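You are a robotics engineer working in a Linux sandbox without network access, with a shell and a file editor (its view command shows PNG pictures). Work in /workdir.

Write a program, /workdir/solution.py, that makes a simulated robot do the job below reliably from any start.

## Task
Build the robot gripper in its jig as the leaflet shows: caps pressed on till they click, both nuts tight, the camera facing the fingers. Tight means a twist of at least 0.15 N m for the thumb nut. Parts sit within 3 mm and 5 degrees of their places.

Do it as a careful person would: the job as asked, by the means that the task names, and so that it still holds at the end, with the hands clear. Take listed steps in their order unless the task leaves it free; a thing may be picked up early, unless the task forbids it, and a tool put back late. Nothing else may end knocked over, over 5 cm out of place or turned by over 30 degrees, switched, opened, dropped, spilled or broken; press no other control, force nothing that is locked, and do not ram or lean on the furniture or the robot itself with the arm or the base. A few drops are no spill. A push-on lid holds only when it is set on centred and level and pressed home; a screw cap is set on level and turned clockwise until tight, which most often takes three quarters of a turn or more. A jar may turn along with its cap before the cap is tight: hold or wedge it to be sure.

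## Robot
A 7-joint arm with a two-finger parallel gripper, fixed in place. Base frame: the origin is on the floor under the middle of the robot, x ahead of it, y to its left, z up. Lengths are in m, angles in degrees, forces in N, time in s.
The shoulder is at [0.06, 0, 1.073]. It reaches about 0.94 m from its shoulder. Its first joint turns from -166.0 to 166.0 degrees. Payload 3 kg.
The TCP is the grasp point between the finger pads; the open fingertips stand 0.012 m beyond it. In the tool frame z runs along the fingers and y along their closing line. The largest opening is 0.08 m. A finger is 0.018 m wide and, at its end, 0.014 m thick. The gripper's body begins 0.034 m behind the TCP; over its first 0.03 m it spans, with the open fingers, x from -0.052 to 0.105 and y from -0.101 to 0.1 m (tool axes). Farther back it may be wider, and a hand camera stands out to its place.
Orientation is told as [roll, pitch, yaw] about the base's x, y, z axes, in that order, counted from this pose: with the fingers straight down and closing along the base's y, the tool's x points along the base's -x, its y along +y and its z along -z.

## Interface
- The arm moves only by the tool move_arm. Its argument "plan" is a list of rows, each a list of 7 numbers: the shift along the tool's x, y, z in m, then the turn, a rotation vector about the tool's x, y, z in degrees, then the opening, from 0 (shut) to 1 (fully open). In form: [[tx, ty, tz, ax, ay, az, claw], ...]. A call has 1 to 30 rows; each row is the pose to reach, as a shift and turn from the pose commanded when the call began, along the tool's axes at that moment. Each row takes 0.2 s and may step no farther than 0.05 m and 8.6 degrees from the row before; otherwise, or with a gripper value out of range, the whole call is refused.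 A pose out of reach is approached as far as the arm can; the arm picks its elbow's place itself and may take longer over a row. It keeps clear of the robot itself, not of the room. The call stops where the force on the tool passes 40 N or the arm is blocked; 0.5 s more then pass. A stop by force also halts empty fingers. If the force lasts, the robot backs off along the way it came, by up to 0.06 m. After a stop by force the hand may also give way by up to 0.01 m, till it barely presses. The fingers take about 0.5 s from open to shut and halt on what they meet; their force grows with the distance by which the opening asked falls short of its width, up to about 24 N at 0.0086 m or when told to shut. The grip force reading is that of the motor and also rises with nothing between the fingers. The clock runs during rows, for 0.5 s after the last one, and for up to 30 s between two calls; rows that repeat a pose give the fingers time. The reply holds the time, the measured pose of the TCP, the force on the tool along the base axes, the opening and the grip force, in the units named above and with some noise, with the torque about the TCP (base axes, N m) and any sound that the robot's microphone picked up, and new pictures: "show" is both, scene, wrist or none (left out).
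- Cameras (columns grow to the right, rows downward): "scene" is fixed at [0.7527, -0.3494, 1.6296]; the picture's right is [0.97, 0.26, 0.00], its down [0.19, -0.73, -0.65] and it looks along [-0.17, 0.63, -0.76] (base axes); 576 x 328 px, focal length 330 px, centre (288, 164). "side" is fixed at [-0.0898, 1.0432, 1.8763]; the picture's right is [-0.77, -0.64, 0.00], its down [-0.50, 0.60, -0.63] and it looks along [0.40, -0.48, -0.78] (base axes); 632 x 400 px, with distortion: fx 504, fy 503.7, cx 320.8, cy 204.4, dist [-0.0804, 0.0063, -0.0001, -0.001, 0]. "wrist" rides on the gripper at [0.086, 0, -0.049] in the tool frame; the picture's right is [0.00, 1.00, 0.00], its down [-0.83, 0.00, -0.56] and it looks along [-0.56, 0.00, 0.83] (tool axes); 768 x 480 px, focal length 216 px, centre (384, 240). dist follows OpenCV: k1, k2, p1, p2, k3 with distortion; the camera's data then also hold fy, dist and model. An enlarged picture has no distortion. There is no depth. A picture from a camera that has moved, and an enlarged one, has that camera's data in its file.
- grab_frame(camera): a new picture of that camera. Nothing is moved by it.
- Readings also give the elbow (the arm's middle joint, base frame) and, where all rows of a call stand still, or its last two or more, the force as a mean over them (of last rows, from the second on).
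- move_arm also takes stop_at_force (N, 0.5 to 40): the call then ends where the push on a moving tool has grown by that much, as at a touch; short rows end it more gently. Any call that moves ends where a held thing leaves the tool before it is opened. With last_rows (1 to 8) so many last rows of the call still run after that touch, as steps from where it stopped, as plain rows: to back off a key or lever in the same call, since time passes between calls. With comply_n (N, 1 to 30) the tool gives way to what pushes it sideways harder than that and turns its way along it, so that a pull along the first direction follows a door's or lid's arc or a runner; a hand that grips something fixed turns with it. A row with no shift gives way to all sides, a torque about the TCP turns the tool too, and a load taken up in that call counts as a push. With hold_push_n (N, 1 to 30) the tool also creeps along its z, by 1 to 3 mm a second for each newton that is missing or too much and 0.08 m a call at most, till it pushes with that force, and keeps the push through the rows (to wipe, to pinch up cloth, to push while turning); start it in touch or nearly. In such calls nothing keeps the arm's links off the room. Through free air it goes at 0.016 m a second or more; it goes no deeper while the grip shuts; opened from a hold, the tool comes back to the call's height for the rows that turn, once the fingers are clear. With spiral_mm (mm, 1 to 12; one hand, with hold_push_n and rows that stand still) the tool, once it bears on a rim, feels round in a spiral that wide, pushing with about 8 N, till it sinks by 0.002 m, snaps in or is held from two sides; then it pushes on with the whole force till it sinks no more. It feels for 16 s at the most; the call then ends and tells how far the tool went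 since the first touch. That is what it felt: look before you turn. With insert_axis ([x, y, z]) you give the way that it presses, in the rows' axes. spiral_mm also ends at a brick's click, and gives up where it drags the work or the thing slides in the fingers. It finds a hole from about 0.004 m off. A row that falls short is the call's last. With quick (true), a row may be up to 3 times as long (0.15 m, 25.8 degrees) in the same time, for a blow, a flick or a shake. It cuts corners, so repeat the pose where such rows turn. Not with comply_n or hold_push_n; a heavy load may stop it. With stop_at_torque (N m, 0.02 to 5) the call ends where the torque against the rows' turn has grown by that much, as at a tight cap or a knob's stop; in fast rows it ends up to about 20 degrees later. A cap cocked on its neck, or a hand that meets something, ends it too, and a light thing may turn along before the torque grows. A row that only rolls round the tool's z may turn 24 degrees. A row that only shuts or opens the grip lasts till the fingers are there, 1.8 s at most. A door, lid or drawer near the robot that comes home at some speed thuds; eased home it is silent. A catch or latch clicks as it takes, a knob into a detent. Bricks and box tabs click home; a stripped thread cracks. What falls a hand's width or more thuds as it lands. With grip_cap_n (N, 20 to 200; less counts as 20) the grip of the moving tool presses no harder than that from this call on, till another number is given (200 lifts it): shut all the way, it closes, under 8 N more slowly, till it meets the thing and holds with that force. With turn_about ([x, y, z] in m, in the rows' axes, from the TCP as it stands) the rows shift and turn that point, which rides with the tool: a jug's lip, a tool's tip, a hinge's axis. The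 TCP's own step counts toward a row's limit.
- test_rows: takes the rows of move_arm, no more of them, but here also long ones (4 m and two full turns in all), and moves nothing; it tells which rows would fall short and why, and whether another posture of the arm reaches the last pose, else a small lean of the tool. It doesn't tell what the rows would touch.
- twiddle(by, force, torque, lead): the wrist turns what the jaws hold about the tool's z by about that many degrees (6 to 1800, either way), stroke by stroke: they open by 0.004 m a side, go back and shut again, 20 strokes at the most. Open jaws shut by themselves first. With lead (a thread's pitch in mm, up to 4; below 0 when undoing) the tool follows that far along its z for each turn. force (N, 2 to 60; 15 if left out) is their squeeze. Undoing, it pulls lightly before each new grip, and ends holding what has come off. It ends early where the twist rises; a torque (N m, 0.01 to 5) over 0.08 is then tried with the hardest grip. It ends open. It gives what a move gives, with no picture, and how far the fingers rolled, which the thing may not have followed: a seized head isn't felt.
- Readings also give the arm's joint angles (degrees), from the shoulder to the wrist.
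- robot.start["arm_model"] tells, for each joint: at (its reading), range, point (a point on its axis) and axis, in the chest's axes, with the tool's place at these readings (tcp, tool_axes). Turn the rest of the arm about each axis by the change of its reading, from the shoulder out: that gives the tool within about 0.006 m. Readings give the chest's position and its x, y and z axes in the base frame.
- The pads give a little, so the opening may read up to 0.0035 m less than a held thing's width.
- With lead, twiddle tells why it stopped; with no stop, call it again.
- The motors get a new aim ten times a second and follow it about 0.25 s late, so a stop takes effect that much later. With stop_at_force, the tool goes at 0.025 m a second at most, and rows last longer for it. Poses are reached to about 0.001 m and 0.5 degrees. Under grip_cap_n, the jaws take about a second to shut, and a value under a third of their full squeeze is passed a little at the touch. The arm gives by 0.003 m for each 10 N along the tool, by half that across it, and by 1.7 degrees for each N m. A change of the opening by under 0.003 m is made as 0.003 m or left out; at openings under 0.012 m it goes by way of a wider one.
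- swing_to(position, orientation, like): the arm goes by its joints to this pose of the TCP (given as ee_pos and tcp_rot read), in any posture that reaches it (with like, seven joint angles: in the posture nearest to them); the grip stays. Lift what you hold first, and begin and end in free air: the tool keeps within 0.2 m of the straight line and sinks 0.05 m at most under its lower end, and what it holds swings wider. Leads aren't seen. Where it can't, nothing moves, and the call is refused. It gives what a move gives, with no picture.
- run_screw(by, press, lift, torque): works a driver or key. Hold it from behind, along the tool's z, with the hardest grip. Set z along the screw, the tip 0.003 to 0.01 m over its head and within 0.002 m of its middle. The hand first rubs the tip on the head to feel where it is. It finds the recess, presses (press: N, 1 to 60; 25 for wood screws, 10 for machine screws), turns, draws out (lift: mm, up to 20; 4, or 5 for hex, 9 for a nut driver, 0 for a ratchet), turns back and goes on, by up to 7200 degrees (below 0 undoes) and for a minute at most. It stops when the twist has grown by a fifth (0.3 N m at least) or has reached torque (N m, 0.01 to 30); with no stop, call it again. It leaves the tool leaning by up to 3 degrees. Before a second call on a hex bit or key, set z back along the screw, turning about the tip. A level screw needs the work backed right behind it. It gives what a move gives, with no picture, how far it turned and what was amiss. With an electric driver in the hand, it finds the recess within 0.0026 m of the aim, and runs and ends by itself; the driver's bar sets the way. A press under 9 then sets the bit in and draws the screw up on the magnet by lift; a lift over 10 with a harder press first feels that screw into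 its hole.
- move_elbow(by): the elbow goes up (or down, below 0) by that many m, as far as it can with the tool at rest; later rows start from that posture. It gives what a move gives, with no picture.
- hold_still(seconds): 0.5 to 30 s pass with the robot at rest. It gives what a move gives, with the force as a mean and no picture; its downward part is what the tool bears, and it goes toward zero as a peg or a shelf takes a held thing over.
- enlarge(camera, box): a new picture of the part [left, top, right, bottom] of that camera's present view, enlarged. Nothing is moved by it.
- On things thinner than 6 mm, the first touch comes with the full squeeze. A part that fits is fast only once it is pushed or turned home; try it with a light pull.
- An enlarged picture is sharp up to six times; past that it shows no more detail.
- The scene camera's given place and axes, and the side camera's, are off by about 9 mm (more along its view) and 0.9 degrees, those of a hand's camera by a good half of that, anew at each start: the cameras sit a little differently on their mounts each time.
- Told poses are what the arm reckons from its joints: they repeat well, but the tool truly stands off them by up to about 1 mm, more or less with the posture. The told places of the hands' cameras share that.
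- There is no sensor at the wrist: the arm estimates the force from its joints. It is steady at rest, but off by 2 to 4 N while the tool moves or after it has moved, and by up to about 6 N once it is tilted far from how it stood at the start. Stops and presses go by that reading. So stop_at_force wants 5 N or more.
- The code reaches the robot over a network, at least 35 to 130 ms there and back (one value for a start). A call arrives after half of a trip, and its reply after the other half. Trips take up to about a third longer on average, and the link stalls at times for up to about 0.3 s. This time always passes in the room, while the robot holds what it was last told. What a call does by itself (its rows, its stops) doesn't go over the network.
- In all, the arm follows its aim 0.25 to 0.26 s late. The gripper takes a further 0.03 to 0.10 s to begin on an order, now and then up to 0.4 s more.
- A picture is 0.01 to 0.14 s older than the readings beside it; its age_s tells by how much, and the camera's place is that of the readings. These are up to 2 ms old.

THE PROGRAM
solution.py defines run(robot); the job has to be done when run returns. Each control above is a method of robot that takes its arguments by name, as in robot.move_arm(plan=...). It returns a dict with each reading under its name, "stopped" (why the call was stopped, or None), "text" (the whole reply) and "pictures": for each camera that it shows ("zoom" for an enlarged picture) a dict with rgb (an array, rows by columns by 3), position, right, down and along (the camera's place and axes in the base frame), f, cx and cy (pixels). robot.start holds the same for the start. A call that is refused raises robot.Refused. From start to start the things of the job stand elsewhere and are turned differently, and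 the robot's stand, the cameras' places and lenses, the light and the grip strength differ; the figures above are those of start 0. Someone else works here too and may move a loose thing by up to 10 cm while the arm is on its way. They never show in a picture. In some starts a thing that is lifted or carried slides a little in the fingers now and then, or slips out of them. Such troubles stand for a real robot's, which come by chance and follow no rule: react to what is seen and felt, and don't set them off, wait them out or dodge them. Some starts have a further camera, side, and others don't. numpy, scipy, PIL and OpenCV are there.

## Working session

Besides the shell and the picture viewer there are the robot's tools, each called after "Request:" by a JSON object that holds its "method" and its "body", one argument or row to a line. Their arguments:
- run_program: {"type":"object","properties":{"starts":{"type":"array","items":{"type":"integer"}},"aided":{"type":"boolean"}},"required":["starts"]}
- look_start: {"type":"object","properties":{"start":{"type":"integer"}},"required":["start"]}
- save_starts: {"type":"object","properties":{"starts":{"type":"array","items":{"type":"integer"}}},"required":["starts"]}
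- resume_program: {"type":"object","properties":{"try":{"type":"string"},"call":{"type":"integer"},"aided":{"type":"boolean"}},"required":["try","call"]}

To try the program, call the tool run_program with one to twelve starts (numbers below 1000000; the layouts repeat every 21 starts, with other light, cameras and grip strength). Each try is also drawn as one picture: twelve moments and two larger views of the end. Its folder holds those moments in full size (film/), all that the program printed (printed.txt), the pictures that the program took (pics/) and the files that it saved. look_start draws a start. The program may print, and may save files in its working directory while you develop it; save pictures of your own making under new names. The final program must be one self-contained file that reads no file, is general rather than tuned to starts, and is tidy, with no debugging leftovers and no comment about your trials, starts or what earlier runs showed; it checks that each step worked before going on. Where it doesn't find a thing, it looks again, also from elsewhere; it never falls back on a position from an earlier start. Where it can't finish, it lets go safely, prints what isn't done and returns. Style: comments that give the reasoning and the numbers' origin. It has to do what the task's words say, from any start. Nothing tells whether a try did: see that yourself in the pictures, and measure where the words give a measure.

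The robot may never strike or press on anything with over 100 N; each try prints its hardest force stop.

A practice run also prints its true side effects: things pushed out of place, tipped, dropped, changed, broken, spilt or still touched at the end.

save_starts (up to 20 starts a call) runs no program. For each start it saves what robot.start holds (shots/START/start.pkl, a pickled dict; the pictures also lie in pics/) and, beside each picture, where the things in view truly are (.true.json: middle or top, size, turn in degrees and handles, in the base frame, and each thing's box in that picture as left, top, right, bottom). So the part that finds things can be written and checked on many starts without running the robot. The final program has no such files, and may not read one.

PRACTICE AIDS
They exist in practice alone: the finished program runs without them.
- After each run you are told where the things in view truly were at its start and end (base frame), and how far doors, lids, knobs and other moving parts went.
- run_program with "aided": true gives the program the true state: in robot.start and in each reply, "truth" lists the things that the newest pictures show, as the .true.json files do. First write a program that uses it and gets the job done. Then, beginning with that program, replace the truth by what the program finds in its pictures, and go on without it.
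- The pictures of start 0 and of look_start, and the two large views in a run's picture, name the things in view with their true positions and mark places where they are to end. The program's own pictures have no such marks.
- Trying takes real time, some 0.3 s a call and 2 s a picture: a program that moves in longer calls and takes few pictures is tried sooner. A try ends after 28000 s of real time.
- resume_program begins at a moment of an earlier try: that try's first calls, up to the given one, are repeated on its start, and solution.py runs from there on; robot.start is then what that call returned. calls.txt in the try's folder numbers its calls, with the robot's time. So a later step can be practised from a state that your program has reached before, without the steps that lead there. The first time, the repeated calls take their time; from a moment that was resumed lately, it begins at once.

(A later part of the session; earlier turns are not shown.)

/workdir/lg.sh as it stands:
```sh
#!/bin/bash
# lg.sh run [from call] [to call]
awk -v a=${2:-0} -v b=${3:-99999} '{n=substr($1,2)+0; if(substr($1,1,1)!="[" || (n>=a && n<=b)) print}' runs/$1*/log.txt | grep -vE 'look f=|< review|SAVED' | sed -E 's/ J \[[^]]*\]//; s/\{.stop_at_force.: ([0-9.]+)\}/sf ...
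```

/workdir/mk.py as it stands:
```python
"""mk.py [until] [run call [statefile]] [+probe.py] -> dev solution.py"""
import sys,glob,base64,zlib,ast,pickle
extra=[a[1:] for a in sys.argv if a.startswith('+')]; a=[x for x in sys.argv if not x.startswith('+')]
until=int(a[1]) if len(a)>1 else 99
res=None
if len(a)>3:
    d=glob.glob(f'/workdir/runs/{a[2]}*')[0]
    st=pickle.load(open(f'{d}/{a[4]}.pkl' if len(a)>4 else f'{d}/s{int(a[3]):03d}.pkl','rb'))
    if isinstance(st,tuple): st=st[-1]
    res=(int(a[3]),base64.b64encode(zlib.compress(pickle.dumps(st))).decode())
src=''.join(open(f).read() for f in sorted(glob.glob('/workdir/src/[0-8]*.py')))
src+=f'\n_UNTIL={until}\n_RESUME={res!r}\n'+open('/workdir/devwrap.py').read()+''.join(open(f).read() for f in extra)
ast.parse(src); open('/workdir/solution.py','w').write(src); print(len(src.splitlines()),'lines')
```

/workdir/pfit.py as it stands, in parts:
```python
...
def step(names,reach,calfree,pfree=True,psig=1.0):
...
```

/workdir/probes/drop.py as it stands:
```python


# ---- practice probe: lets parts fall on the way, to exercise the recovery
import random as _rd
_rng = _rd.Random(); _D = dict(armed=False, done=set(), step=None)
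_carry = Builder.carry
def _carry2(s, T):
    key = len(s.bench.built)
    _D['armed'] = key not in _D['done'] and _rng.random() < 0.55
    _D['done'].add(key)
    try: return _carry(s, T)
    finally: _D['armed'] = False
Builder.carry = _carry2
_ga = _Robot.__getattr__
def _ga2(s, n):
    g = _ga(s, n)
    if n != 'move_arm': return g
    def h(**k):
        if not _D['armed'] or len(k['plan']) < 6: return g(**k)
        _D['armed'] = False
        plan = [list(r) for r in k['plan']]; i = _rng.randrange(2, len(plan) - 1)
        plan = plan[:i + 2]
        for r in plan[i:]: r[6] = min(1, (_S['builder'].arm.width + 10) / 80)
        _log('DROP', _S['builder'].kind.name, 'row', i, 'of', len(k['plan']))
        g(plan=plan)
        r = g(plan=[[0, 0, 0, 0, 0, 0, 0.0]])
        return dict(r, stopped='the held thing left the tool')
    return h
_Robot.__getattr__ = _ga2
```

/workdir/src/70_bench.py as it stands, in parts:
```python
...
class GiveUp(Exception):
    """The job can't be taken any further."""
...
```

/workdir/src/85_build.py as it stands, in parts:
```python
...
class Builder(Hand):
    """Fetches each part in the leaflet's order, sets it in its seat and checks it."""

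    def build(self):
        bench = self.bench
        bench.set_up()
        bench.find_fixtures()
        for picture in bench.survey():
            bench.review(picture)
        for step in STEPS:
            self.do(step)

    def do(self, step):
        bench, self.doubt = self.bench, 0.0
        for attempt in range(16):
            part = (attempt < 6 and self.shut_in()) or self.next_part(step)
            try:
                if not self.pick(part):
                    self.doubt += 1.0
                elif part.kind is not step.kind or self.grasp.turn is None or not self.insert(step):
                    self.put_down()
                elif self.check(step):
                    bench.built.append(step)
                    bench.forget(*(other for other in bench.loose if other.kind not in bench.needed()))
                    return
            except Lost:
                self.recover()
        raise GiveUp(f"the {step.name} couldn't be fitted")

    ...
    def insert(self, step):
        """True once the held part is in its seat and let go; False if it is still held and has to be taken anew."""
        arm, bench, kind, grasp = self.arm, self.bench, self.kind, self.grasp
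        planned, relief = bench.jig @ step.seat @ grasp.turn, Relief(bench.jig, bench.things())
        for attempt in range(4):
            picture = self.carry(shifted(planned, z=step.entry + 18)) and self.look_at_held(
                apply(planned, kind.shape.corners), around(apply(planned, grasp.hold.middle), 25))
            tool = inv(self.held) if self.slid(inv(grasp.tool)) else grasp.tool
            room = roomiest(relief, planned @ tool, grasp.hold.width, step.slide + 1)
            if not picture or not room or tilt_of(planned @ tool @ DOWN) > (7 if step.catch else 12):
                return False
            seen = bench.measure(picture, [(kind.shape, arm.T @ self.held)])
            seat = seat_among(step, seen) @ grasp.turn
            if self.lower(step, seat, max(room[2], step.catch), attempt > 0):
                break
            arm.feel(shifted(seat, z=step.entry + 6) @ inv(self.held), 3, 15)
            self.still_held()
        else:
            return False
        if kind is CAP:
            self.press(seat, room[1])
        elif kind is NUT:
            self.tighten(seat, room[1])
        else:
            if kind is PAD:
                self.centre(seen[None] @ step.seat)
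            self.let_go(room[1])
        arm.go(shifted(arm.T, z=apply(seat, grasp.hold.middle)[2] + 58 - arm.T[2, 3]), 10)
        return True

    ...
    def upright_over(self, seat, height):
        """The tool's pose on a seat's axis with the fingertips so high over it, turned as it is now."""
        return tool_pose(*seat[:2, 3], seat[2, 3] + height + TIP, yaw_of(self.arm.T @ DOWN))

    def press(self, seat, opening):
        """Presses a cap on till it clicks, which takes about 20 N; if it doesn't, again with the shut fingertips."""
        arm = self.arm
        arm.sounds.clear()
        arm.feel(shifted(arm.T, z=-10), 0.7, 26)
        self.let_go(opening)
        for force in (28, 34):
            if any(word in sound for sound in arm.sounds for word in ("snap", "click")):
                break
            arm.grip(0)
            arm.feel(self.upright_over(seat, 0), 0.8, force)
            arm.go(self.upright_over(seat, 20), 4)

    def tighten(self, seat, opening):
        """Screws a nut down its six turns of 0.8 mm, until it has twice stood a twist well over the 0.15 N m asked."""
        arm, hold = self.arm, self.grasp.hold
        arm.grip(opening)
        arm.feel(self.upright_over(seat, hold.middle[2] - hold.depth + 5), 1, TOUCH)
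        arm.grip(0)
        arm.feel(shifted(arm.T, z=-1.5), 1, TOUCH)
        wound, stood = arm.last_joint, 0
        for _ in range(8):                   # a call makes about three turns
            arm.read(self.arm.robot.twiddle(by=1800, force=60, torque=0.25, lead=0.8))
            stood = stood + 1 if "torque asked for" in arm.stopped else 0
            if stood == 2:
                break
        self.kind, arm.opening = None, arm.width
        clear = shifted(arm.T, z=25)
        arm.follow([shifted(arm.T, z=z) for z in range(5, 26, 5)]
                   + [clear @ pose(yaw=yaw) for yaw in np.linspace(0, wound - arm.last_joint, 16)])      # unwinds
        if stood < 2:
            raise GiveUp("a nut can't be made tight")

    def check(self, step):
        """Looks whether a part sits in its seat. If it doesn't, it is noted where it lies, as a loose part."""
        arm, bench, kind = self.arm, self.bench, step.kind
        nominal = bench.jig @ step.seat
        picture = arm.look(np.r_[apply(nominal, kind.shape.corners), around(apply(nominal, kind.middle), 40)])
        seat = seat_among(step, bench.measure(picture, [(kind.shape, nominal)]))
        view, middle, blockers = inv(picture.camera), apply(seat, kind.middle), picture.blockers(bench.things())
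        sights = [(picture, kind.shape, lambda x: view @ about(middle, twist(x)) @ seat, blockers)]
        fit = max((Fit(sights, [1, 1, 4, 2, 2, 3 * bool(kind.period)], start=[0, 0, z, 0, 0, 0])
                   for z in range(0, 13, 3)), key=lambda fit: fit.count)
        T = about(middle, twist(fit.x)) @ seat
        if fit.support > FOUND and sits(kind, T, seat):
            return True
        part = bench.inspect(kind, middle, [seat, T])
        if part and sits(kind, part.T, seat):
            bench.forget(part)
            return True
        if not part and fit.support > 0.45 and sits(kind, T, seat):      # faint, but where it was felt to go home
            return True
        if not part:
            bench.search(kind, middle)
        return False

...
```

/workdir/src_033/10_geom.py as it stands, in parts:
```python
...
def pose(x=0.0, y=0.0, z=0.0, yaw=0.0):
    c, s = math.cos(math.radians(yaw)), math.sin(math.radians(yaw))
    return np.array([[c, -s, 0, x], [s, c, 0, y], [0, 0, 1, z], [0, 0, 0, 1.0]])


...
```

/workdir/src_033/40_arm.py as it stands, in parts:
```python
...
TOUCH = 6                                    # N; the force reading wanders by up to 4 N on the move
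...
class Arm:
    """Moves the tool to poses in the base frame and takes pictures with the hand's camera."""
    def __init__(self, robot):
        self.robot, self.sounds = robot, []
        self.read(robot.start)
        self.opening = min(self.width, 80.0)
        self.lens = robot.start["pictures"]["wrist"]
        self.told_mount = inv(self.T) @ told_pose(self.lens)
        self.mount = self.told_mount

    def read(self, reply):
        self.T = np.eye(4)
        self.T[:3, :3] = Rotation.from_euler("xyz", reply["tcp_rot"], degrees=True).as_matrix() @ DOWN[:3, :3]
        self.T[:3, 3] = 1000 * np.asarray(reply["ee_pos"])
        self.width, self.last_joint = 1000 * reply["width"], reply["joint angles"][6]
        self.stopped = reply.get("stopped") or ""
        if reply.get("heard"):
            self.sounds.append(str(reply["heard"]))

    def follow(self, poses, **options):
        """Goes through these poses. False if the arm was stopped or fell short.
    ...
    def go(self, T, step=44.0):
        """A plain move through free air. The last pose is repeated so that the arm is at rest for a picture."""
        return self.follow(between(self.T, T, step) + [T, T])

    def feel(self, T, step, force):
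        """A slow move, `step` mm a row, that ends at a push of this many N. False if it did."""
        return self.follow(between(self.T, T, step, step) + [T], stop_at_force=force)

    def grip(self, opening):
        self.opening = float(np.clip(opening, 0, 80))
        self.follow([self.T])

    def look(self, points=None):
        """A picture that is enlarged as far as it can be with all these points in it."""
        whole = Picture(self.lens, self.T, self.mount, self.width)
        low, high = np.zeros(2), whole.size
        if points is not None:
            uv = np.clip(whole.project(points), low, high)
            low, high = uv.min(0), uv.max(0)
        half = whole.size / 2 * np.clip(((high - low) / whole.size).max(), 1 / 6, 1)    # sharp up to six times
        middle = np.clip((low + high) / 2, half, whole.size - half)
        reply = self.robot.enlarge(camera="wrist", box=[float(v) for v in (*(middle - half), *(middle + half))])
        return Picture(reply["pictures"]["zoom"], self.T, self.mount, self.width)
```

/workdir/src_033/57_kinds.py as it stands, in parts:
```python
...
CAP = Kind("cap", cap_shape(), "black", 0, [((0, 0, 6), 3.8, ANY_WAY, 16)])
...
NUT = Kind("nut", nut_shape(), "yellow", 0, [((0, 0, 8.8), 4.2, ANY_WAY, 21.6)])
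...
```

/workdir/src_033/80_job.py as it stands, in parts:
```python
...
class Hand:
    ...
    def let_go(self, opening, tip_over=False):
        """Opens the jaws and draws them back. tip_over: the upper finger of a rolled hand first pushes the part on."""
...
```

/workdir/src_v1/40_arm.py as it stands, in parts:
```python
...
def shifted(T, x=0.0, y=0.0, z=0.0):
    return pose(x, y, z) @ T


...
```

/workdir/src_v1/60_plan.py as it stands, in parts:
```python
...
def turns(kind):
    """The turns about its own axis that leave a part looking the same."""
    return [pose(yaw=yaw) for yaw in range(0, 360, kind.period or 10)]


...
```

```bash
cd /workdir && python - <<'EOF'
def rep(p,a,b):
    s=open(p).read(); assert s.count(a)==1,(p,a); open(p,'w').write(s.replace(a,b))
rep('src/40_arm.py',"self.robot, self.sounds = robot, []","self.robot, self.clicked = robot, False")
rep('src/40_arm.py',"""        if reply.get("heard"):
            self.sounds.append(str(reply["heard"]))
""","""        self.clicked |= any(sound in str(reply.get("heard")) for sound in ("snap", "click"))
""")
rep('src/40_arm.py',"""    def look(self, points=None):""",'''    def screw(self, by, **options):
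        """Turns a nut, whose thread has a pitch of 0.8 mm, with the hardest grip. How far the fingers rolled."""
        reply = self.robot.twiddle(by=by, force=60, lead=math.copysign(0.8, by), **options)
        self.read(reply)
        self.opening = self.width
        return reply.get("fingers rolled", 0)

    def look(self, points=None):''')
p='src/85_build.py'; s=open(p).read()
a=s.index('    def press(self'); b=s.index('    def check(self')
s=s[:a]+'''    def press(self, seat, opening):
        """Presses a cap on, which takes about 20 N, if need be again with the shut fingertips. True if it clicks."""
        arm = self.arm
        arm.clicked = False
        arm.feel(shifted(arm.T, z=-10), 0.7, 26)
        self.let_go(opening)
        for force in (28, 34, 38):
            if not arm.clicked:
                arm.grip(0)
                arm.feel(self.upright_over(seat, 0), 0.8, force)
                arm.go(self.upright_over(seat, 20), 4)
        return arm.clicked

    def tighten(self, seat, opening):
        """Screws a nut down its six turns. True once it has twice stood a twist well over the 0.15 N m asked."""
        arm, hold = self.arm, self.grasp.hold
        wound, turned, stood = arm.last_joint, 0, 0
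        for _ in range(10):                  # a call makes about three turns
            if not turned:                   # let go, the nut settles level on its stud
                arm.grip(opening)
                arm.feel(self.upright_over(seat, hold.middle[2] - hold.depth + 5), 1, TOUCH)
                arm.grip(0)
                arm.feel(shifted(arm.T, z=-1.5), 1, TOUCH)
            turned += arm.screw(1800, torque=0.25)
            stood = stood + 1 if "torque asked for" in arm.stopped else 0
            if stood == 2 and turned < 1000:             # it binds too soon, so it is cocked and has to come off
                arm.screw(-turned - 180)
                turned = stood = 0
            if stood == 2 or turned > 5000:
                break
        self.kind = None
        arm.grip(hold.width + 10)
        clear = shifted(arm.T, z=25)
        arm.follow([shifted(arm.T, z=z) for z in range(5, 26, 5)]
                   + [clear @ pose(yaw=yaw) for yaw in np.linspace(0, wound - arm.last_joint, 16)])      # unwinds
        return stood == 2

'''+s[b:]
open(p,'w').write(s)
rep(p,"""        if kind is CAP:
            self.press(seat, room[1])
        elif kind is NUT:
            self.tighten(seat, room[1])
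        else:
""","""        if step.catch:
            self.fast = (self.press if kind is CAP else self.tighten)(seat, room[1])
        else:
""")
rep(p,"""                elif self.check(step):
                    bench.built.append(step)
""","""                elif self.check(step):
                    if step.catch and not self.fast:
                        raise GiveUp(f"the {step.name} is in its place but can't be made fast")
                    bench.built.append(step)
""")
rep(p,'''sets it in its seat and checks it."""

''','''sets it in its seat and checks it."""

    fast = False                             # did the last cap click, or the last nut stand its twist?

''')
EOF
grep -n "SAVED" runs/034_start28/log.txt | tail -5; cat > probes/cock.py <<'EOF'


# ---- practice probe: the first nut seems to bind early
_screw = Arm.screw; _C = dict(n=0)
def _screw2(s, by, **k):
    _C['n'] += 1
    if _C['n'] <= 2:
        r = _screw(s, 250, **k); s.stopped = 'torque asked for'; return r
    return _screw(s, by, **k)
Arm.screw = _screw2
EOF
```

```text
708:[285 778] SAVED 285 built 14
768:[309 837] SAVED 309 built 15
812:[325 888] SAVED 325 built 16
869:[348 1412] SAVED 348 built 17
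927:[372 1981] SAVED 372 built 18
```

```bash
cd /workdir && python mk.py 17 034_start28 325 +probes/cock.py
```

```text
2256 lines
```

Request:
{"method": "resume_program", "body": {
  "try": "034_start28",
  "call": 325
}}

```text
start 28: the program ran to its end; ended at 959 s after 32 calls; force stops 0; side effects: none; picture: runs/035_start28/film.png
truly, at the start (base frame, m): gripper frame middle [0.144, 0.564, 0.764], turned -151.0 degrees; servo middle [0.036, 0.628, 0.76], turned -113.0 degrees; pinion middle [0.028, 0.703, 0.744], turned 48.0 degrees; gear link middle [-0.015, 0.764, 0.748], turned -163.0 degrees; guide link middle [0.357, 0.657, 0.748], turned 125.0 degrees; finger middle [0.229, 0.804, 0.743], turned -166.0 degrees; finger pad middle [0.49, 0.565, 0.745], turned -152.0 degrees; gear link middle [0.433, 0.29, 0.748], turned -100.0 degrees; guide link middle [0.263, 0.496, 0.748], turned -107.0 degrees; finger middle [0.635, 0.404, 0.743], turned -22.0 degrees; finger pad middle [0.486, 0.226, 0.745], turned -80.0 degrees; cover middle [0.587, 0.253, 0.745], turned 136.0 degrees; wrist camera middle [0.185, 0.691, 0.753], turned 152.0 degrees; pin cap middle [0.702, 0.293, 0.741], turned -3.0 degrees; pin cap middle [0.629, 0.119, 0.741], turned 116.0 degrees; pin cap middle [0.264, 0.334, 0.741], turned 150.0 degrees
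truly, at the end (base frame, m): gripper frame middle [0.358, 0.443, 0.796], turned -45.0 degrees; servo middle [0.356, 0.429, 0.774], turned -45.0 degrees; pinion middle [0.362, 0.422, 0.798], turned -45.0 degrees; gear link middle [0.36, 0.49, 0.802], turned 85.0 degrees; guide link middle [0.39, 0.514, 0.802], turned 86.0 degrees; finger middle [0.403, 0.549, 0.807], turned -43.0 degrees; finger pad middle [0.479, 0.526, 0.812], turned -47.0 degrees; gear link middle [0.405, 0.445, 0.802], turned 6.0 degrees; guide link middle [0.43, 0.475, 0.802], turned 6.0 degrees; finger middle [0.464, 0.488, 0.807], turned -47.0 degrees; finger pad middle [0.441, 0.564, 0.812], turned 137.0 degrees; cover middle [0.372, 0.457, 0.819], turned -45.0 degrees; wrist camera middle [0.185, 0.691, 0.753], turned 152.0 degrees; pin cap middle [0.457, 0.478, 0.815], turned 32.0 degrees; pin cap middle [0.392, 0.542, 0.815], turned 151.0 degrees; pin cap middle [0.439, 0.449, 0.815], turned 147.0 degrees
Stopped: dev stop
Not done: left nut, camera
built 17 calls 357 real 1475 s cpu 3 rss 179
```

```bash
cd /workdir && W=330 ./lg.sh 035_start28 | sed -n '/> tighten/,$p' | grep -av TEXT | cut -c1-330
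```

```text
[337 746] > tighten [ 42.7 -21.5 79.5 20. 0. ] 31.60
[338 748] mv 1 t692 [385.2 411. 835.4] [-0.1 -0.2 84.8] F [-0.5 1.2 0.5] w31.5 g0 
[339 749] mv 2 sf6 t693 [385.2 411. 835.4] [-0.1 -0.2 84.8] F [-0.6 1.3 0.8] w31.5 g0 
[340 752] mv 1 t694 [385.2 411. 835.3] [ 0.3 -0.2 84.8] F [-0.1 1. 0.8] w20.4 g27 
[341 756] mv 3 sf6 t695 [385.2 411.1 835.3] [ 0.3 -0.2 84.8] F [-0.3 0.9 1.3] w20.4 g27 STOP stopped in row 3: force 
[342 802] twiddle 0 {'by': 250, 'force': 60, 'lead': 0.8, 'torque': 0.25} t714 [384.5 410.7 834.3] [ 0.3 0.2 14.7] F [-0.9 -0.7 -0.2] w32.5 g0 {'fingers rolled': 250.0, 'strokes': 3}
[343 848] twiddle 0 {'by': 250, 'force': 60, 'lead': 0.8, 'torque': 0.25} t732 [385. 410.2 834. ] [ 0.3 0.4 -55.5] F [-1. 0.7 -1.9] w32.5 g0 {'fingers rolled': 250.0, 'strokes': 3}
[344 955] twiddle 0 {'by': -680.0, 'force': 60, 'lead': -0.8} t768 [384. 409.6 842.2] [ -0.4 0.2 -134.8] F [-0.5 1.1 -2. ] w20.4 g27 STOP it has come off its thread and is still held {'fingers rolled': -640.0, 'strokes': 4}
[345 957] mv 1 t770 [384. 409.6 842.2] [ -0.4 0.2 -134.8] F [-0.6 1.1 -1.8] w31.4 g0 
[346 958] mv 8 sf6 t772 [385.6 411.1 836. ] [ -0.1 -0.2 -134.9] F [-1.9 2.1 -0.7] w31.4 g0 
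[347 960] mv 1 t773 [385.6 411.1 836. ] [ -0.1 -0.2 -134.9] F [-1.8 2.2 -0.6] w20.4 g27 
[348 964] mv 3 sf6 t774 [385.6 411.1 836. ] [ -0.1 -0.2 -134.9] F [-1.8 2.3 -0.3] w20.4 g27 STOP stopped in row 3: force 
[349 1127] twiddle 0 {'by': 1800, 'force': 60, 'lead': 0.8, 'torque': 0.25} t839 [384.2 410.6 831.7] [ 0.5 0.6 -85.2] F [-0.7 2.3 -0.3] w32.5 g0 {'fingers rolled': 1210.0, 'strokes': 7}
[350 1322] twiddle 0 {'by': 1800, 'force': 60, 'lead': 0.8, 'torque': 0.25} t899 [384.7 410.4 828.9] [ 0.1 0. -85.4] F [-0.7 0.4 0.3] w32.5 g0 {'fingers rolled': 900.0, 'strokes': 6}
[351 1422] twiddle 0 {'by': 1800, 'force': 60, 'lead': 0.8, 'torque': 0.25} t934 [384.9 410.8 829.3] [ 0.1 -0.6 69.2] F [-1.2 0.2 -1.4] w33.0 g0 STOP the twist at the wrist rose to the torque asked for {'fingers rolled': 184.0, 'strokes': 4}
[352 1462] twiddle 0 {'by': 1800, 'force': 60, 'lead': 0.8, 'torque': 0.25} t947 [384.9 410.4 829.2] [ 0.3 -0.3 39.1] F [-2.7 1. -0.7] w33.5 g0 STOP the twist at the wrist rose to the torque asked for {'fingers rolled': 22.0, 'strokes': 2}
[353 1464] mv 1 t948 [384.9 410.4 829.2] [ 0.3 -0.3 39.1] F [-2.7 0.9 -0.8] w30.5 g0 
[354 1469] mv 21 t953 [384.7 410.4 854.1] [-0.1 -0.4 79.3] F [-0.8 -0.6 -1.2] w30.5 g0 
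[354 1469] < tighten [ 42.7 -21.5 79.5 20. 0. ] 31.60 -> True
[355 1471] mv 5 t955 [384.7 410.2 881.4] [-0.1 -0.4 79.2] F [-1.2 -1.2 -0.2] w30.5 g0 
[355 1471] < insert right nut -> True
[356 1472] < measure . . -> .
[356 1472] fit sup 0.76 share 0.70 n 2608 x [ 0.01 -0.38 0.59 -0.04 0.08 -0.13 0.17 0.26 -0.13 -0.02 0.47 0.07 -0.03 -0.06 -0.22 0.09 0.08 1.13 0.09 -0.12 0.38 0.28 0.16 1.02 0. 0. 0. -0.23 0.35 0.46] err [0.07 0.08 0.07 0.05 0.04 0.04]
[356 1472] SITS nut True [ 0.4 -0.61 1.19] yaw -0.0 tilt 0.6
[356 1472] < check right nut -> True
[356 1472] fit sup 0.97 share 0.87 n 314 x [-0.15 -0.71 1.19 -0.43 0.38 0. ] err [0.07 0.18 0.27 0.48 0.48 0. ]
[356 1472] < do right nut -> None
[356 1472] loose camera 0.79 [-298. 37.3 -0. -162.8 0. ]; nut 0.75 [ 291.1 -171.4 0. 45.2 0. ]
[356 1472] > withdraw
[357 1475] mv 14 t959 [ 385. 410.4 1055.3] [-0.2 -0.4 79.2] F [-1.1 0.3 -0.2] w30.5 g0 
[357 1475] < withdraw -> None
```

```bash
cd /workdir && python - <<'EOF'
def rep(p,a,b):
    s=open(p).read(); assert s.count(a)==1,(p,a); open(p,'w').write(s.replace(a,b))
rep('src/85_build.py',"""                arm.screw(-turned - 180)
""","""                arm.screw(-turned - 180)
                arm.feel(shifted(arm.T, z=-10), 1, TOUCH)
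""")
EOF
python mk.py +probes/drop.py
```

```text
2276 lines
```

Request:
{"method": "run_program", "body": {
  "starts": [42,43,44,45,46,47,48,49,50,51]
}}

```text
start 42: the program ran to its end; ended at 1657 s after 620 calls; force stops 0; side effects: none; picture: runs/036_start42/film.png
truly, at the start (base frame, m): gripper frame middle [0.326, 0.527, 0.764], turned -72.0 degrees; servo middle [0.586, 0.575, 0.76], turned 7.0 degrees; pinion middle [0.504, 0.673, 0.744], turned -120.0 degrees; gear link middle [0.423, 0.38, 0.748], turned 31.0 degrees; guide link middle [0.457, 0.607, 0.748], turned -2.0 degrees; finger middle [0.394, 0.757, 0.743], turned -176.0 degrees; finger pad middle [0.734, 0.253, 0.745], turned 159.0 degrees; gear link middle [0.511, 0.177, 0.748], turned 47.0 degrees; guide link middle [0.496, 0.519, 0.748], turned 71.0 degrees; finger middle [0.7, 0.323, 0.743], turned -74.0 degrees; finger pad middle [0.774, 0.402, 0.745], turned 140.0 degrees; cover middle [0.668, 0.181, 0.745], turned -53.0 degrees; wrist camera middle [0.202, 0.664, 0.753], turned -116.0 degrees; pin cap middle [0.481, 0.23, 0.741], turned 2.0 degrees; pin cap middle [0.899, 0.234, 0.741], turned 32.0 degrees; pin cap middle [0.809, 0.344, 0.741], turned 49.0 degrees
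truly, at the end (base frame, m): gripper frame middle [0.535, 0.337, 0.796], turned -45.0 degrees; servo middle [0.532, 0.323, 0.774], turned -45.0 degrees; pinion middle [0.539, 0.316, 0.798], turned 133.0 degrees; gear link middle [0.537, 0.383, 0.802], turned 85.0 degrees; guide link middle [0.568, 0.408, 0.802], turned 86.0 degrees; finger middle [0.58, 0.442, 0.807], turned -45.0 degrees; finger pad middle [0.654, 0.421, 0.812], turned -45.0 degrees; gear link middle [0.582, 0.339, 0.802], turned 6.0 degrees; guide link middle [0.607, 0.369, 0.802], turned 6.0 degrees; finger middle [0.64, 0.383, 0.807], turned -45.0 degrees; finger pad middle [0.619, 0.456, 0.812], turned 135.0 degrees; cover middle [0.549, 0.351, 0.819], turned -46.0 degrees; wrist camera middle [0.563, 0.364, 0.835], turned -46.0 degrees; pin cap middle [0.616, 0.342, 0.815], turned -6.0 degrees; pin cap middle [0.57, 0.435, 0.815], turned 37.0 degrees; pin cap middle [0.634, 0.372, 0.815], turned 177.0 degrees
The gripper is built.
built 19 calls 620 real 2675 s cpu 90 rss 314

start 43: the program ran to its end; ended at 953 s after 424 calls; force stops 0; side effects: none; picture: runs/036_start43/film.png
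truly, at the start (base frame, m): gripper frame middle [0.33, 0.564, 0.764], turned -63.0 degrees; servo middle [0.184, 0.618, 0.76], turned 10.0 degrees; pinion middle [0.272, 0.456, 0.744], turned 32.0 degrees; gear link middle [0.061, 0.776, 0.748], turned 165.0 degrees; guide link middle [0.406, 0.736, 0.748], turned -79.0 degrees; finger middle [0.251, 0.805, 0.743], turned -58.0 degrees; finger pad middle [0.582, 0.567, 0.745], turned -1.0 degrees; gear link middle [0.565, 0.146, 0.748], turned -27.0 degrees; guide link middle [0.378, 0.342, 0.748], turned 168.0 degrees; finger middle [0.593, 0.394, 0.743], turned -76.0 degrees; finger pad middle [0.729, 0.353, 0.745], turned 107.0 degrees; cover middle [0.7, 0.225, 0.745], turned 36.0 degrees; wrist camera middle [0.215, 0.515, 0.753], turned 175.0 degrees; pin cap middle [0.784, 0.12, 0.741], turned 69.0 degrees; pin cap middle [0.624, 0.313, 0.741], turned 144.0 degrees; pin cap middle [0.7, 0.404, 0.741], turned -80.0 degrees
truly, at the end (base frame, m): gripper frame middle [0.429, 0.443, 0.796], turned -45.0 degrees; servo middle [0.427, 0.429, 0.774], turned -45.0 degrees; pinion middle [0.433, 0.422, 0.798], turned -45.0 degrees; gear link middle [0.431, 0.49, 0.802], turned 84.0 degrees; guide link middle [0.461, 0.514, 0.802], turned 84.0 degrees; finger middle [0.475, 0.548, 0.807], turned -46.0 degrees; finger pad middle [0.637, 0.519, 0.745], turned 9.0 degrees; gear link middle [0.475, 0.445, 0.802], turned 5.0 degrees; guide link middle [0.5, 0.475, 0.802], turned 5.0 degrees; finger middle [0.534, 0.488, 0.807], turned -46.0 degrees; finger pad middle [0.729, 0.353, 0.745], turned 107.0 degrees; cover middle [0.7, 0.225, 0.745], turned 36.0 degrees; wrist camera middle [0.215, 0.515, 0.753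], turned 175.0 degrees; pin cap middle [0.784, 0.12, 0.741], turned 69.0 degrees; pin cap middle [0.392, 0.255, 0.743], turned -138.0 degrees; pin cap middle [0.7, 0.404, 0.741], turned -80.0 degrees
Stopped: there is no room to set down the cap
Not done: cap of the right gear link, cap of the right guide link, cap of the left gear link, cap of the left guide link, right pad, left pad, cover, right nut, left nut, camera
built 9 calls 424 real 1152 s cpu 120 rss 309

start 44: the program ran to its end; ended at 1578 s after 608 calls; force stops 0; side effects: none; picture: runs/036_start44/film.png
truly, at the start (base frame, m): gripper frame middle [0.282, 0.495, 0.764], turned -32.0 degrees; servo middle [0.454, 0.65, 0.76], turned -64.0 degrees; pinion middle [0.153, 0.697, 0.744], turned 136.0 degrees; gear link middle [0.55, 0.597, 0.748], turned -18.0 degrees; guide link middle [0.657, 0.491, 0.748], turned -83.0 degrees; finger middle [0.35, 0.638, 0.743], turned -159.0 degrees; finger pad middle [0.483, 0.236, 0.745], turned 164.0 degrees; gear link middle [0.536, 0.17, 0.748], turned 141.0 degrees; guide link middle [0.833, 0.099, 0.748], turned -56.0 degrees; finger middle [0.72, 0.232, 0.743], turned 79.0 degrees; finger pad middle [0.552, 0.358, 0.745], turned 142.0 degrees; cover middle [0.691, 0.044, 0.745], turned -135.0 degrees; wrist camera middle [0.145, 0.527, 0.753], turned -42.0 degrees; pin cap middle [0.786, 0.039, 0.741], turned -70.0 degrees; pin cap middle [0.838, 0.276, 0.741], turned 138.0 degrees; pin cap middle [0.527, 0.264, 0.741], turned -132.0 degrees
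truly, at the end (base frame, m): gripper frame middle [0.464, 0.408, 0.796], turned -45.0 degrees; servo middle [0.462, 0.394, 0.774], turned -45.0 degrees; pinion middle [0.469, 0.387, 0.798], turned 46.0 degrees; gear link middle [0.467, 0.454, 0.802], turned 85.0 degrees; guide link middle [0.536, 0.44, 0.802], turned 4.0 degrees; finger middle [0.51, 0.513, 0.807], turned -44.0 degrees; finger pad middle [0.548, 0.527, 0.812], turned 136.0 degrees; gear link middle [0.511, 0.41, 0.802], turned 5.0 degrees; guide link middle [0.497, 0.479, 0.802], turned 85.0 degrees; finger middle [0.57, 0.452, 0.807], turned -45.0 degrees; finger pad middle [0.583, 0.491, 0.812], turned -45.0 degrees; cover middle [0.478, 0.421, 0.819], turned -45.0 degrees; wrist camera middle [0.491, 0.435, 0.835], turned -45.0 degrees; pin cap middle [0.499, 0.506, 0.815], turned 28.0 degrees; pin cap middle [0.47, 0.488, 0.815], turned 164.0 degrees; pin cap middle [0.545, 0.412, 0.815], turned -118.0 degrees
The gripper is built.
built 19 calls 608 real 2538 s cpu 89 rss 321

start 45: the program ran to its end; ended at 1729 s after 651 calls; force stops 0; side effects: none; picture: runs/036_start45/film.png
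truly, at the start (base frame, m): gripper frame middle [0.277, 0.445, 0.764], turned -40.0 degrees; servo middle [0.251, 0.68, 0.76], turned 85.0 degrees; pinion middle [0.422, 0.671, 0.744], turned -101.0 degrees; gear link middle [0.395, 0.565, 0.748], turned 114.0 degrees; guide link middle [0.191, 0.623, 0.748], turned -68.0 degrees; finger middle [0.203, 0.832, 0.743], turned -133.0 degrees; finger pad middle [0.798, 0.188, 0.745], turned -37.0 degrees; gear link middle [0.723, 0.243, 0.748], turned -129.0 degrees; guide link middle [0.749, 0.351, 0.748], turned 4.0 degrees; finger middle [0.55, 0.341, 0.743], turned 139.0 degrees; finger pad middle [0.673, 0.48, 0.745], turned -123.0 degrees; cover middle [0.903, 0.133, 0.745], turned 51.0 degrees; wrist camera middle [0.327, 0.74, 0.753], turned -72.0 degrees; pin cap middle [0.706, 0.049, 0.741], turned 77.0 degrees; pin cap middle [0.442, 0.234, 0.741], turned 109.0 degrees; pin cap middle [0.668, 0.35, 0.741], turned -152.0 degrees
truly, at the end (base frame, m): gripper frame middle [0.464, 0.408, 0.796], turned -45.0 degrees; servo middle [0.462, 0.394, 0.774], turned -45.0 degrees; pinion middle [0.469, 0.387, 0.798], turned 135.0 degrees; gear link middle [0.467, 0.454, 0.802], turned 85.0 degrees; guide link middle [0.497, 0.479, 0.802], turned 86.0 degrees; finger middle [0.509, 0.513, 0.807], turned -45.0 degrees; finger pad middle [0.548, 0.527, 0.812], turned 135.0 degrees; gear link middle [0.511, 0.41, 0.802], turned 6.0 degrees; guide link middle [0.536, 0.44, 0.802], turned 6.0 degrees; finger middle [0.57, 0.453, 0.807], turned -46.0 degrees; finger pad middle [0.585, 0.491, 0.812], turned -46.0 degrees; cover middle [0.479, 0.422, 0.819], turned -46.0 degrees; wrist camera middle [0.492, 0.435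, 0.835], turned -46.0 degrees; pin cap middle [0.469, 0.488, 0.815], turned 121.0 degrees; pin cap middle [0.545, 0.413, 0.815], turned 97.0 degrees; pin cap middle [0.563, 0.443, 0.815], turned -136.0 degrees
The gripper is built.
built 19 calls 651 real 2718 s cpu 114 rss 302

start 46: the program ran to its end; ended at 1937 s after 663 calls; force stops 0; side effects: none; picture: runs/036_start46/film.png
truly, at the start (base frame, m): gripper frame middle [0.27, 0.575, 0.764], turned -167.0 degrees; servo middle [0.038, 0.758, 0.76], turned -79.0 degrees; pinion middle [0.4, 0.666, 0.744], turned 48.0 degrees; gear link middle [-0.03, 0.665, 0.748], turned 68.0 degrees; guide link middle [0.038, 0.574, 0.748], turned 162.0 degrees; finger middle [0.283, 0.796, 0.743], turned 168.0 degrees; finger pad middle [0.69, 0.413, 0.745], turned 20.0 degrees; gear link middle [0.289, 0.309, 0.748], turned -68.0 degrees; guide link middle [0.602, 0.355, 0.748], turned -13.0 degrees; finger middle [0.782, 0.164, 0.743], turned 73.0 degrees; finger pad middle [0.355, 0.246, 0.745], turned 58.0 degrees; cover middle [0.495, 0.22, 0.745], turned -180.0 degrees; wrist camera middle [0.097, 0.623, 0.753], turned 152.0 degrees; pin cap middle [0.689, 0.193, 0.741], turned 10.0 degrees; pin cap middle [0.785, 0.306, 0.741], turned 174.0 degrees; pin cap middle [0.487, 0.367, 0.741], turned -46.0 degrees
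truly, at the end (base frame, m): gripper frame middle [0.393, 0.408, 0.796], turned -45.0 degrees; servo middle [0.391, 0.394, 0.774], turned -45.0 degrees; pinion middle [0.398, 0.387, 0.798], turned -45.0 degrees; gear link middle [0.396, 0.454, 0.802], turned 85.0 degrees; guide link middle [0.426, 0.479, 0.802], turned 85.0 degrees; finger middle [0.438, 0.513, 0.807], turned -44.0 degrees; finger pad middle [0.513, 0.492, 0.812], turned -45.0 degrees; gear link middle [0.44, 0.41, 0.802], turned 5.0 degrees; guide link middle [0.465, 0.44, 0.802], turned 5.0 degrees; finger middle [0.499, 0.453, 0.807], turned -45.0 degrees; finger pad middle [0.477, 0.527, 0.812], turned 136.0 degrees; cover middle [0.408, 0.422, 0.819], turned -45.0 degrees; wrist camera middle [0.078, 0.561, 0.753], turned 139.0 degrees; pin cap middle [0.398, 0.488, 0.815], turned 48.0 degrees; pin cap middle [0.428, 0.506, 0.815], turned -161.0 degrees; pin cap middle [0.492, 0.443, 0.815], turned 113.0 degrees
Stopped: the camera couldn't be fitted
Not done: camera
built 18 calls 663 real 3175 s cpu 126 rss 305

start 47: the program ran to its end; ended at 2417 s after 1144 calls; force stops 0; side effects: none; picture: runs/036_start47/film.png
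truly, at the start (base frame, m): gripper frame middle [0.366, 0.465, 0.764], turned -47.0 degrees; servo middle [0.411, 0.3, 0.76], turned -169.0 degrees; pinion middle [0.322, 0.327, 0.744], turned -22.0 degrees; gear link middle [0.253, 0.532, 0.748], turned 171.0 degrees; guide link middle [0.57, 0.545, 0.748], turned 176.0 degrees; finger middle [0.485, 0.616, 0.743], turned -150.0 degrees; finger pad middle [0.795, 0.152, 0.745], turned -170.0 degrees; gear link middle [0.803, 0.231, 0.748], turned -58.0 degrees; guide link middle [0.802, -0.059, 0.748], turned -59.0 degrees; finger middle [0.654, 0.302, 0.743], turned -69.0 degrees; finger pad middle [0.71, 0.133, 0.745], turned -159.0 degrees; cover middle [0.933, 0.082, 0.745], turned -132.0 degrees; wrist camera middle [0.401, 0.674, 0.753], turned 60.0 degrees; pin cap middle [0.787, 0.091, 0.741], turned 45.0 degrees; pin cap middle [0.582, 0.099, 0.741], turned 123.0 degrees; pin cap middle [0.782, 0.02, 0.741], turned 60.0 degrees
truly, at the end (base frame, m): gripper frame middle [0.535, 0.337, 0.796], turned -45.0 degrees; servo middle [0.532, 0.322, 0.774], turned -45.0 degrees; pinion middle [0.539, 0.315, 0.798], turned -45.0 degrees; gear link middle [0.537, 0.384, 0.802], turned 85.0 degrees; guide link middle [0.606, 0.369, 0.802], turned 5.0 degrees; finger middle [0.58, 0.442, 0.807], turned -45.0 degrees; finger pad middle [0.795, 0.152, 0.745], turned -170.0 degrees; gear link middle [0.581, 0.339, 0.802], turned 4.0 degrees; guide link middle [0.567, 0.408, 0.802], turned 85.0 degrees; finger middle [0.64, 0.381, 0.807], turned -45.0 degrees; finger pad middle [0.71, 0.133, 0.745], turned -159.0 degrees; cover middle [0.933, 0.082, 0.745], turned -132.0 degrees; wrist camera middle [0.401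, 0.674, 0.753], turned 60.0 degrees; pin cap middle [0.787, 0.091, 0.741], turned 45.0 degrees; pin cap middle [0.711, 0.255, 0.741], turned 133.0 degrees; pin cap middle [0.782, 0.02, 0.741], turned 60.0 degrees
Stopped: the cap of the right gear link couldn't be fitted
Not done: cap of the right gear link, cap of the right guide link, cap of the left gear link, cap of the left guide link, right pad, left pad, cover, right nut, left nut, camera
built 9 calls 1144 real 3926 s cpu 139 rss 335

start 48: the program ran to its end; ended at 64 s after 31 calls; force stops 0; side effects: none; picture: runs/036_start48/film.png
truly, at the start (base frame, m): gripper frame middle [0.307, 0.746, 0.764], turned -45.0 degrees; servo middle [0.18, 0.629, 0.76], turned -56.0 degrees; pinion middle [0.202, 0.525, 0.744], turned 49.0 degrees; gear link middle [0.104, 0.693, 0.748], turned 123.0 degrees; guide link middle [0.415, 0.599, 0.748], turned -26.0 degrees; finger middle [0.295, 0.554, 0.743], turned 133.0 degrees; finger pad middle [0.614, 0.403, 0.745], turned 14.0 degrees; gear link middle [0.481, 0.176, 0.748], turned -75.0 degrees; guide link middle [0.621, 0.507, 0.748], turned -81.0 degrees; finger middle [0.538, 0.301, 0.743], turned -5.0 degrees; finger pad middle [0.672, 0.033, 0.745], turned 109.0 degrees; cover middle [0.749, 0.186, 0.745], turned 142.0 degrees; wrist camera middle [0.49, 0.675, 0.753], turned -37.0 degrees; pin cap middle [0.73, 0.329, 0.741], turned 16.0 degrees; pin cap middle [0.709, 0.467, 0.741], turned -136.0 degrees; pin cap middle [0.612, 0.139, 0.741], turned -118.0 degrees
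truly, at the end (base frame, m): gripper frame middle [0.307, 0.746, 0.764], turned -45.0 degrees; servo middle [0.18, 0.629, 0.76], turned -56.0 degrees; pinion middle [0.202, 0.525, 0.744], turned 49.0 degrees; gear link middle [0.104, 0.693, 0.748], turned 123.0 degrees; guide link middle [0.415, 0.599, 0.748], turned -26.0 degrees; finger middle [0.295, 0.554, 0.743], turned 133.0 degrees; finger pad middle [0.614, 0.403, 0.745], turned 14.0 degrees; gear link middle [0.481, 0.176, 0.748], turned -75.0 degrees; guide link middle [0.621, 0.507, 0.748], turned -81.0 degrees; finger middle [0.538, 0.301, 0.743], turned -5.0 degrees; finger pad middle [0.672, 0.033, 0.745], turned 109.0 degrees; cover middle [0.749, 0.186, 0.745], turned 142.0 degrees; wrist camera middle [0.49, 0.675, 0.753], turned -37.0 degrees; pin cap middle [0.73, 0.329, 0.741], turned 16.0 degrees; pin cap middle [0.709, 0.467, 0.741], turned -136.0 degrees; pin cap middle [0.612, 0.139, 0.741], turned -118.0 degrees
Stopped: the jig wasn't found
Not done: frame, servo, pinion, right gear link, left gear link, right guide link, left guide link, right finger, left finger, cap of the right gear link, cap of the right guide link, cap of the left gear link, cap of the left guide link, right pad, left pad, cover, right nut, left nut, camera
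built 0 calls 31 real 74 s cpu 9 rss 249

start 49: the program ran to its end; ended at 1819 s after 707 calls; force stops 0; side effects: none; picture: runs/036_start49/film.png
truly, at the start (base frame, m): gripper frame middle [0.144, 0.564, 0.764], turned -151.0 degrees; servo middle [0.036, 0.628, 0.76], turned -113.0 degrees; pinion middle [0.029, 0.703, 0.744], turned 48.0 degrees; gear link middle [-0.015, 0.764, 0.748], turned -163.0 degrees; guide link middle [0.357, 0.657, 0.748], turned 125.0 degrees; finger middle [0.23, 0.804, 0.743], turned -166.0 degrees; finger pad middle [0.49, 0.565, 0.745], turned -153.0 degrees; gear link middle [0.433, 0.29, 0.748], turned -100.0 degrees; guide link middle [0.263, 0.496, 0.748], turned -107.0 degrees; finger middle [0.635, 0.404, 0.743], turned -22.0 degrees; finger pad middle [0.486, 0.226, 0.745], turned -80.0 degrees; cover middle [0.587, 0.253, 0.745], turned 136.0 degrees; wrist camera middle [0.186, 0.691, 0.753], turned 152.0 degrees; pin cap middle [0.702, 0.293, 0.741], turned -3.0 degrees; pin cap middle [0.629, 0.119, 0.741], turned 116.0 degrees; pin cap middle [0.264, 0.333, 0.741], turned 150.0 degrees
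truly, at the end (base frame, m): gripper frame middle [0.358, 0.443, 0.796], turned -45.0 degrees; servo middle [0.356, 0.429, 0.774], turned -45.0 degrees; pinion middle [0.363, 0.422, 0.798], turned -44.0 degrees; gear link middle [0.36, 0.49, 0.802], turned 85.0 degrees; guide link middle [0.391, 0.515, 0.802], turned 85.0 degrees; finger middle [0.403, 0.548, 0.807], turned -44.0 degrees; finger pad middle [0.477, 0.528, 0.812], turned -45.0 degrees; gear link middle [0.405, 0.445, 0.802], turned 6.0 degrees; guide link middle [0.43, 0.476, 0.802], turned 5.0 degrees; finger middle [0.464, 0.489, 0.807], turned -45.0 degrees; finger pad middle [0.442, 0.562, 0.812], turned 136.0 degrees; cover middle [0.373, 0.457, 0.819], turned -45.0 degrees; wrist camera middle [0.386, 0.47, 0.835], turned -44.0 degrees; pin cap middle [0.457, 0.478, 0.815], turned 34.0 degrees; pin cap middle [0.393, 0.542, 0.815], turned 153.0 degrees; pin cap middle [0.439, 0.449, 0.815], turned 136.0 degrees
The gripper is built.
built 19 calls 707 real 2880 s cpu 171 rss 333

start 50: the program ran to its end; ended at 412 s after 220 calls; force stops 0; side effects: gr pinion on the floor; picture: runs/036_start50/film.png
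truly, at the start (base frame, m): gripper frame middle [0.592, 0.105, 0.764], turned 134.0 degrees; servo middle [0.441, 0.213, 0.76], turned -119.0 degrees; pinion middle [0.45, -0.057, 0.744], turned 134.0 degrees; gear link middle [0.681, 0.345, 0.748], turned 99.0 degrees; guide link middle [0.748, -0.135, 0.748], turned 97.0 degrees; finger middle [0.531, 0.311, 0.743], turned 177.0 degrees; finger pad middle [0.429, -0.224, 0.745], turned 80.0 degrees; gear link middle [0.494, -0.332, 0.748], turned 47.0 degrees; guide link middle [0.539, -0.208, 0.748], turned -1.0 degrees; finger middle [0.709, -0.213, 0.743], turned 101.0 degrees; finger pad middle [0.614, -0.229, 0.745], turned -83.0 degrees; cover middle [0.618, -0.391, 0.745], turned -90.0 degrees; wrist camera middle [0.643, 0.239, 0.753], turned 115.0 degrees; pin cap middle [0.748, -0.367, 0.741], turned 87.0 degrees; pin cap middle [0.463, -0.105, 0.741], turned -131.0 degrees; pin cap middle [0.679, -0.309, 0.741], turned -58.0 degrees
truly, at the end (base frame, m): gripper frame middle [0.567, -0.09, 0.796], turned -90.0 degrees; servo middle [0.555, -0.098, 0.774], turned -90.0 degrees; pinion middle [-0.143, -0.246, 0.012], turned -35.0 degrees; gear link middle [0.681, 0.345, 0.748], turned 99.0 degrees; guide link middle [0.784, -0.067, 0.748], turned 82.0 degrees; finger middle [0.531, 0.311, 0.743], turned 177.0 degrees; finger pad middle [0.429, -0.224, 0.745], turned 80.0 degrees; gear link middle [0.494, -0.332, 0.748], turned 47.0 degrees; guide link middle [0.539, -0.208, 0.748], turned -1.0 degrees; finger middle [0.709, -0.213, 0.743], turned 101.0 degrees; finger pad middle [0.614, -0.229, 0.745], turned -83.0 degrees; cover middle [0.618, -0.391, 0.745], turned -90.0 degrees; wrist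 camera middle [0.643, 0.239, 0.753], turned 115.0 degrees; pin cap middle [0.748, -0.367, 0.741], turned 87.0 degrees; pin cap middle [0.463, -0.105, 0.741], turned -131.0 degrees; pin cap middle [0.679, -0.309, 0.741], turned -58.0 degrees
Stopped: no pinion was found
Not done: pinion, right gear link, left gear link, right guide link, left guide link, right finger, left finger, cap of the right gear link, cap of the right guide link, cap of the left gear link, cap of the left guide link, right pad, left pad, cover, right nut, left nut, camera
built 2 calls 220 real 497 s cpu 54 rss 305

start 51: the program ran to its end; ended at 1604 s after 679 calls; force stops 0; side effects: none; picture: runs/036_start51/film.png
truly, at the start (base frame, m): gripper frame middle [0.365, 0.305, 0.764], turned -23.0 degrees; servo middle [0.461, 0.471, 0.76], turned 118.0 degrees; pinion middle [0.297, 0.546, 0.744], turned -138.0 degrees; gear link middle [0.243, 0.373, 0.748], turned -77.0 degrees; guide link middle [0.276, 0.64, 0.748], turned 59.0 degrees; finger middle [0.073, 0.455, 0.743], turned -72.0 degrees; finger pad middle [0.748, -0.185, 0.745], turned -73.0 degrees; gear link middle [0.517, -0.001, 0.748], turned -2.0 degrees; guide link middle [0.599, -0.106, 0.748], turned 111.0 degrees; finger middle [0.723, 0.132, 0.743], turned 99.0 degrees; finger pad middle [0.881, -0.072, 0.745], turned -155.0 degrees; cover middle [0.76, -0.037, 0.745], turned 139.0 degrees; wrist camera middle [0.48, 0.542, 0.753], turned 163.0 degrees; pin cap middle [0.699, 0.271, 0.741], turned 166.0 degrees; pin cap middle [0.828, -0.202, 0.741], turned 161.0 degrees; pin cap middle [0.862, 0.047, 0.741], turned 105.0 degrees
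truly, at the end (base frame, m): gripper frame middle [0.5, 0.16, 0.796], turned -45.0 degrees; servo middle [0.497, 0.147, 0.774], turned -46.0 degrees; pinion middle [0.504, 0.139, 0.798], turned 134.0 degrees; gear link middle [0.502, 0.207, 0.802], turned 85.0 degrees; guide link middle [0.532, 0.231, 0.802], turned 85.0 degrees; finger middle [0.545, 0.265, 0.807], turned -45.0 degrees; finger pad middle [0.584, 0.279, 0.812], turned 135.0 degrees; gear link middle [0.547, 0.162, 0.802], turned 5.0 degrees; guide link middle [0.571, 0.192, 0.802], turned 5.0 degrees; finger middle [0.606, 0.205, 0.807], turned -47.0 degrees; finger pad middle [0.62, 0.244, 0.812], turned -47.0 degrees; cover middle [0.514, 0.174, 0.819], turned -46.0 degrees; wrist camera middle [0.48, 0.542, 0.753], turned 163.0 degrees; pin cap middle [0.58, 0.166, 0.815], turned 161.0 degrees; pin cap middle [0.535, 0.259, 0.815], turned -112.0 degrees; pin cap middle [0.599, 0.195, 0.815], turned 12.0 degrees
Stopped: no nut was found
Not done: left nut, camera
built 17 calls 679 real 2236 s cpu 106 rss 318
```

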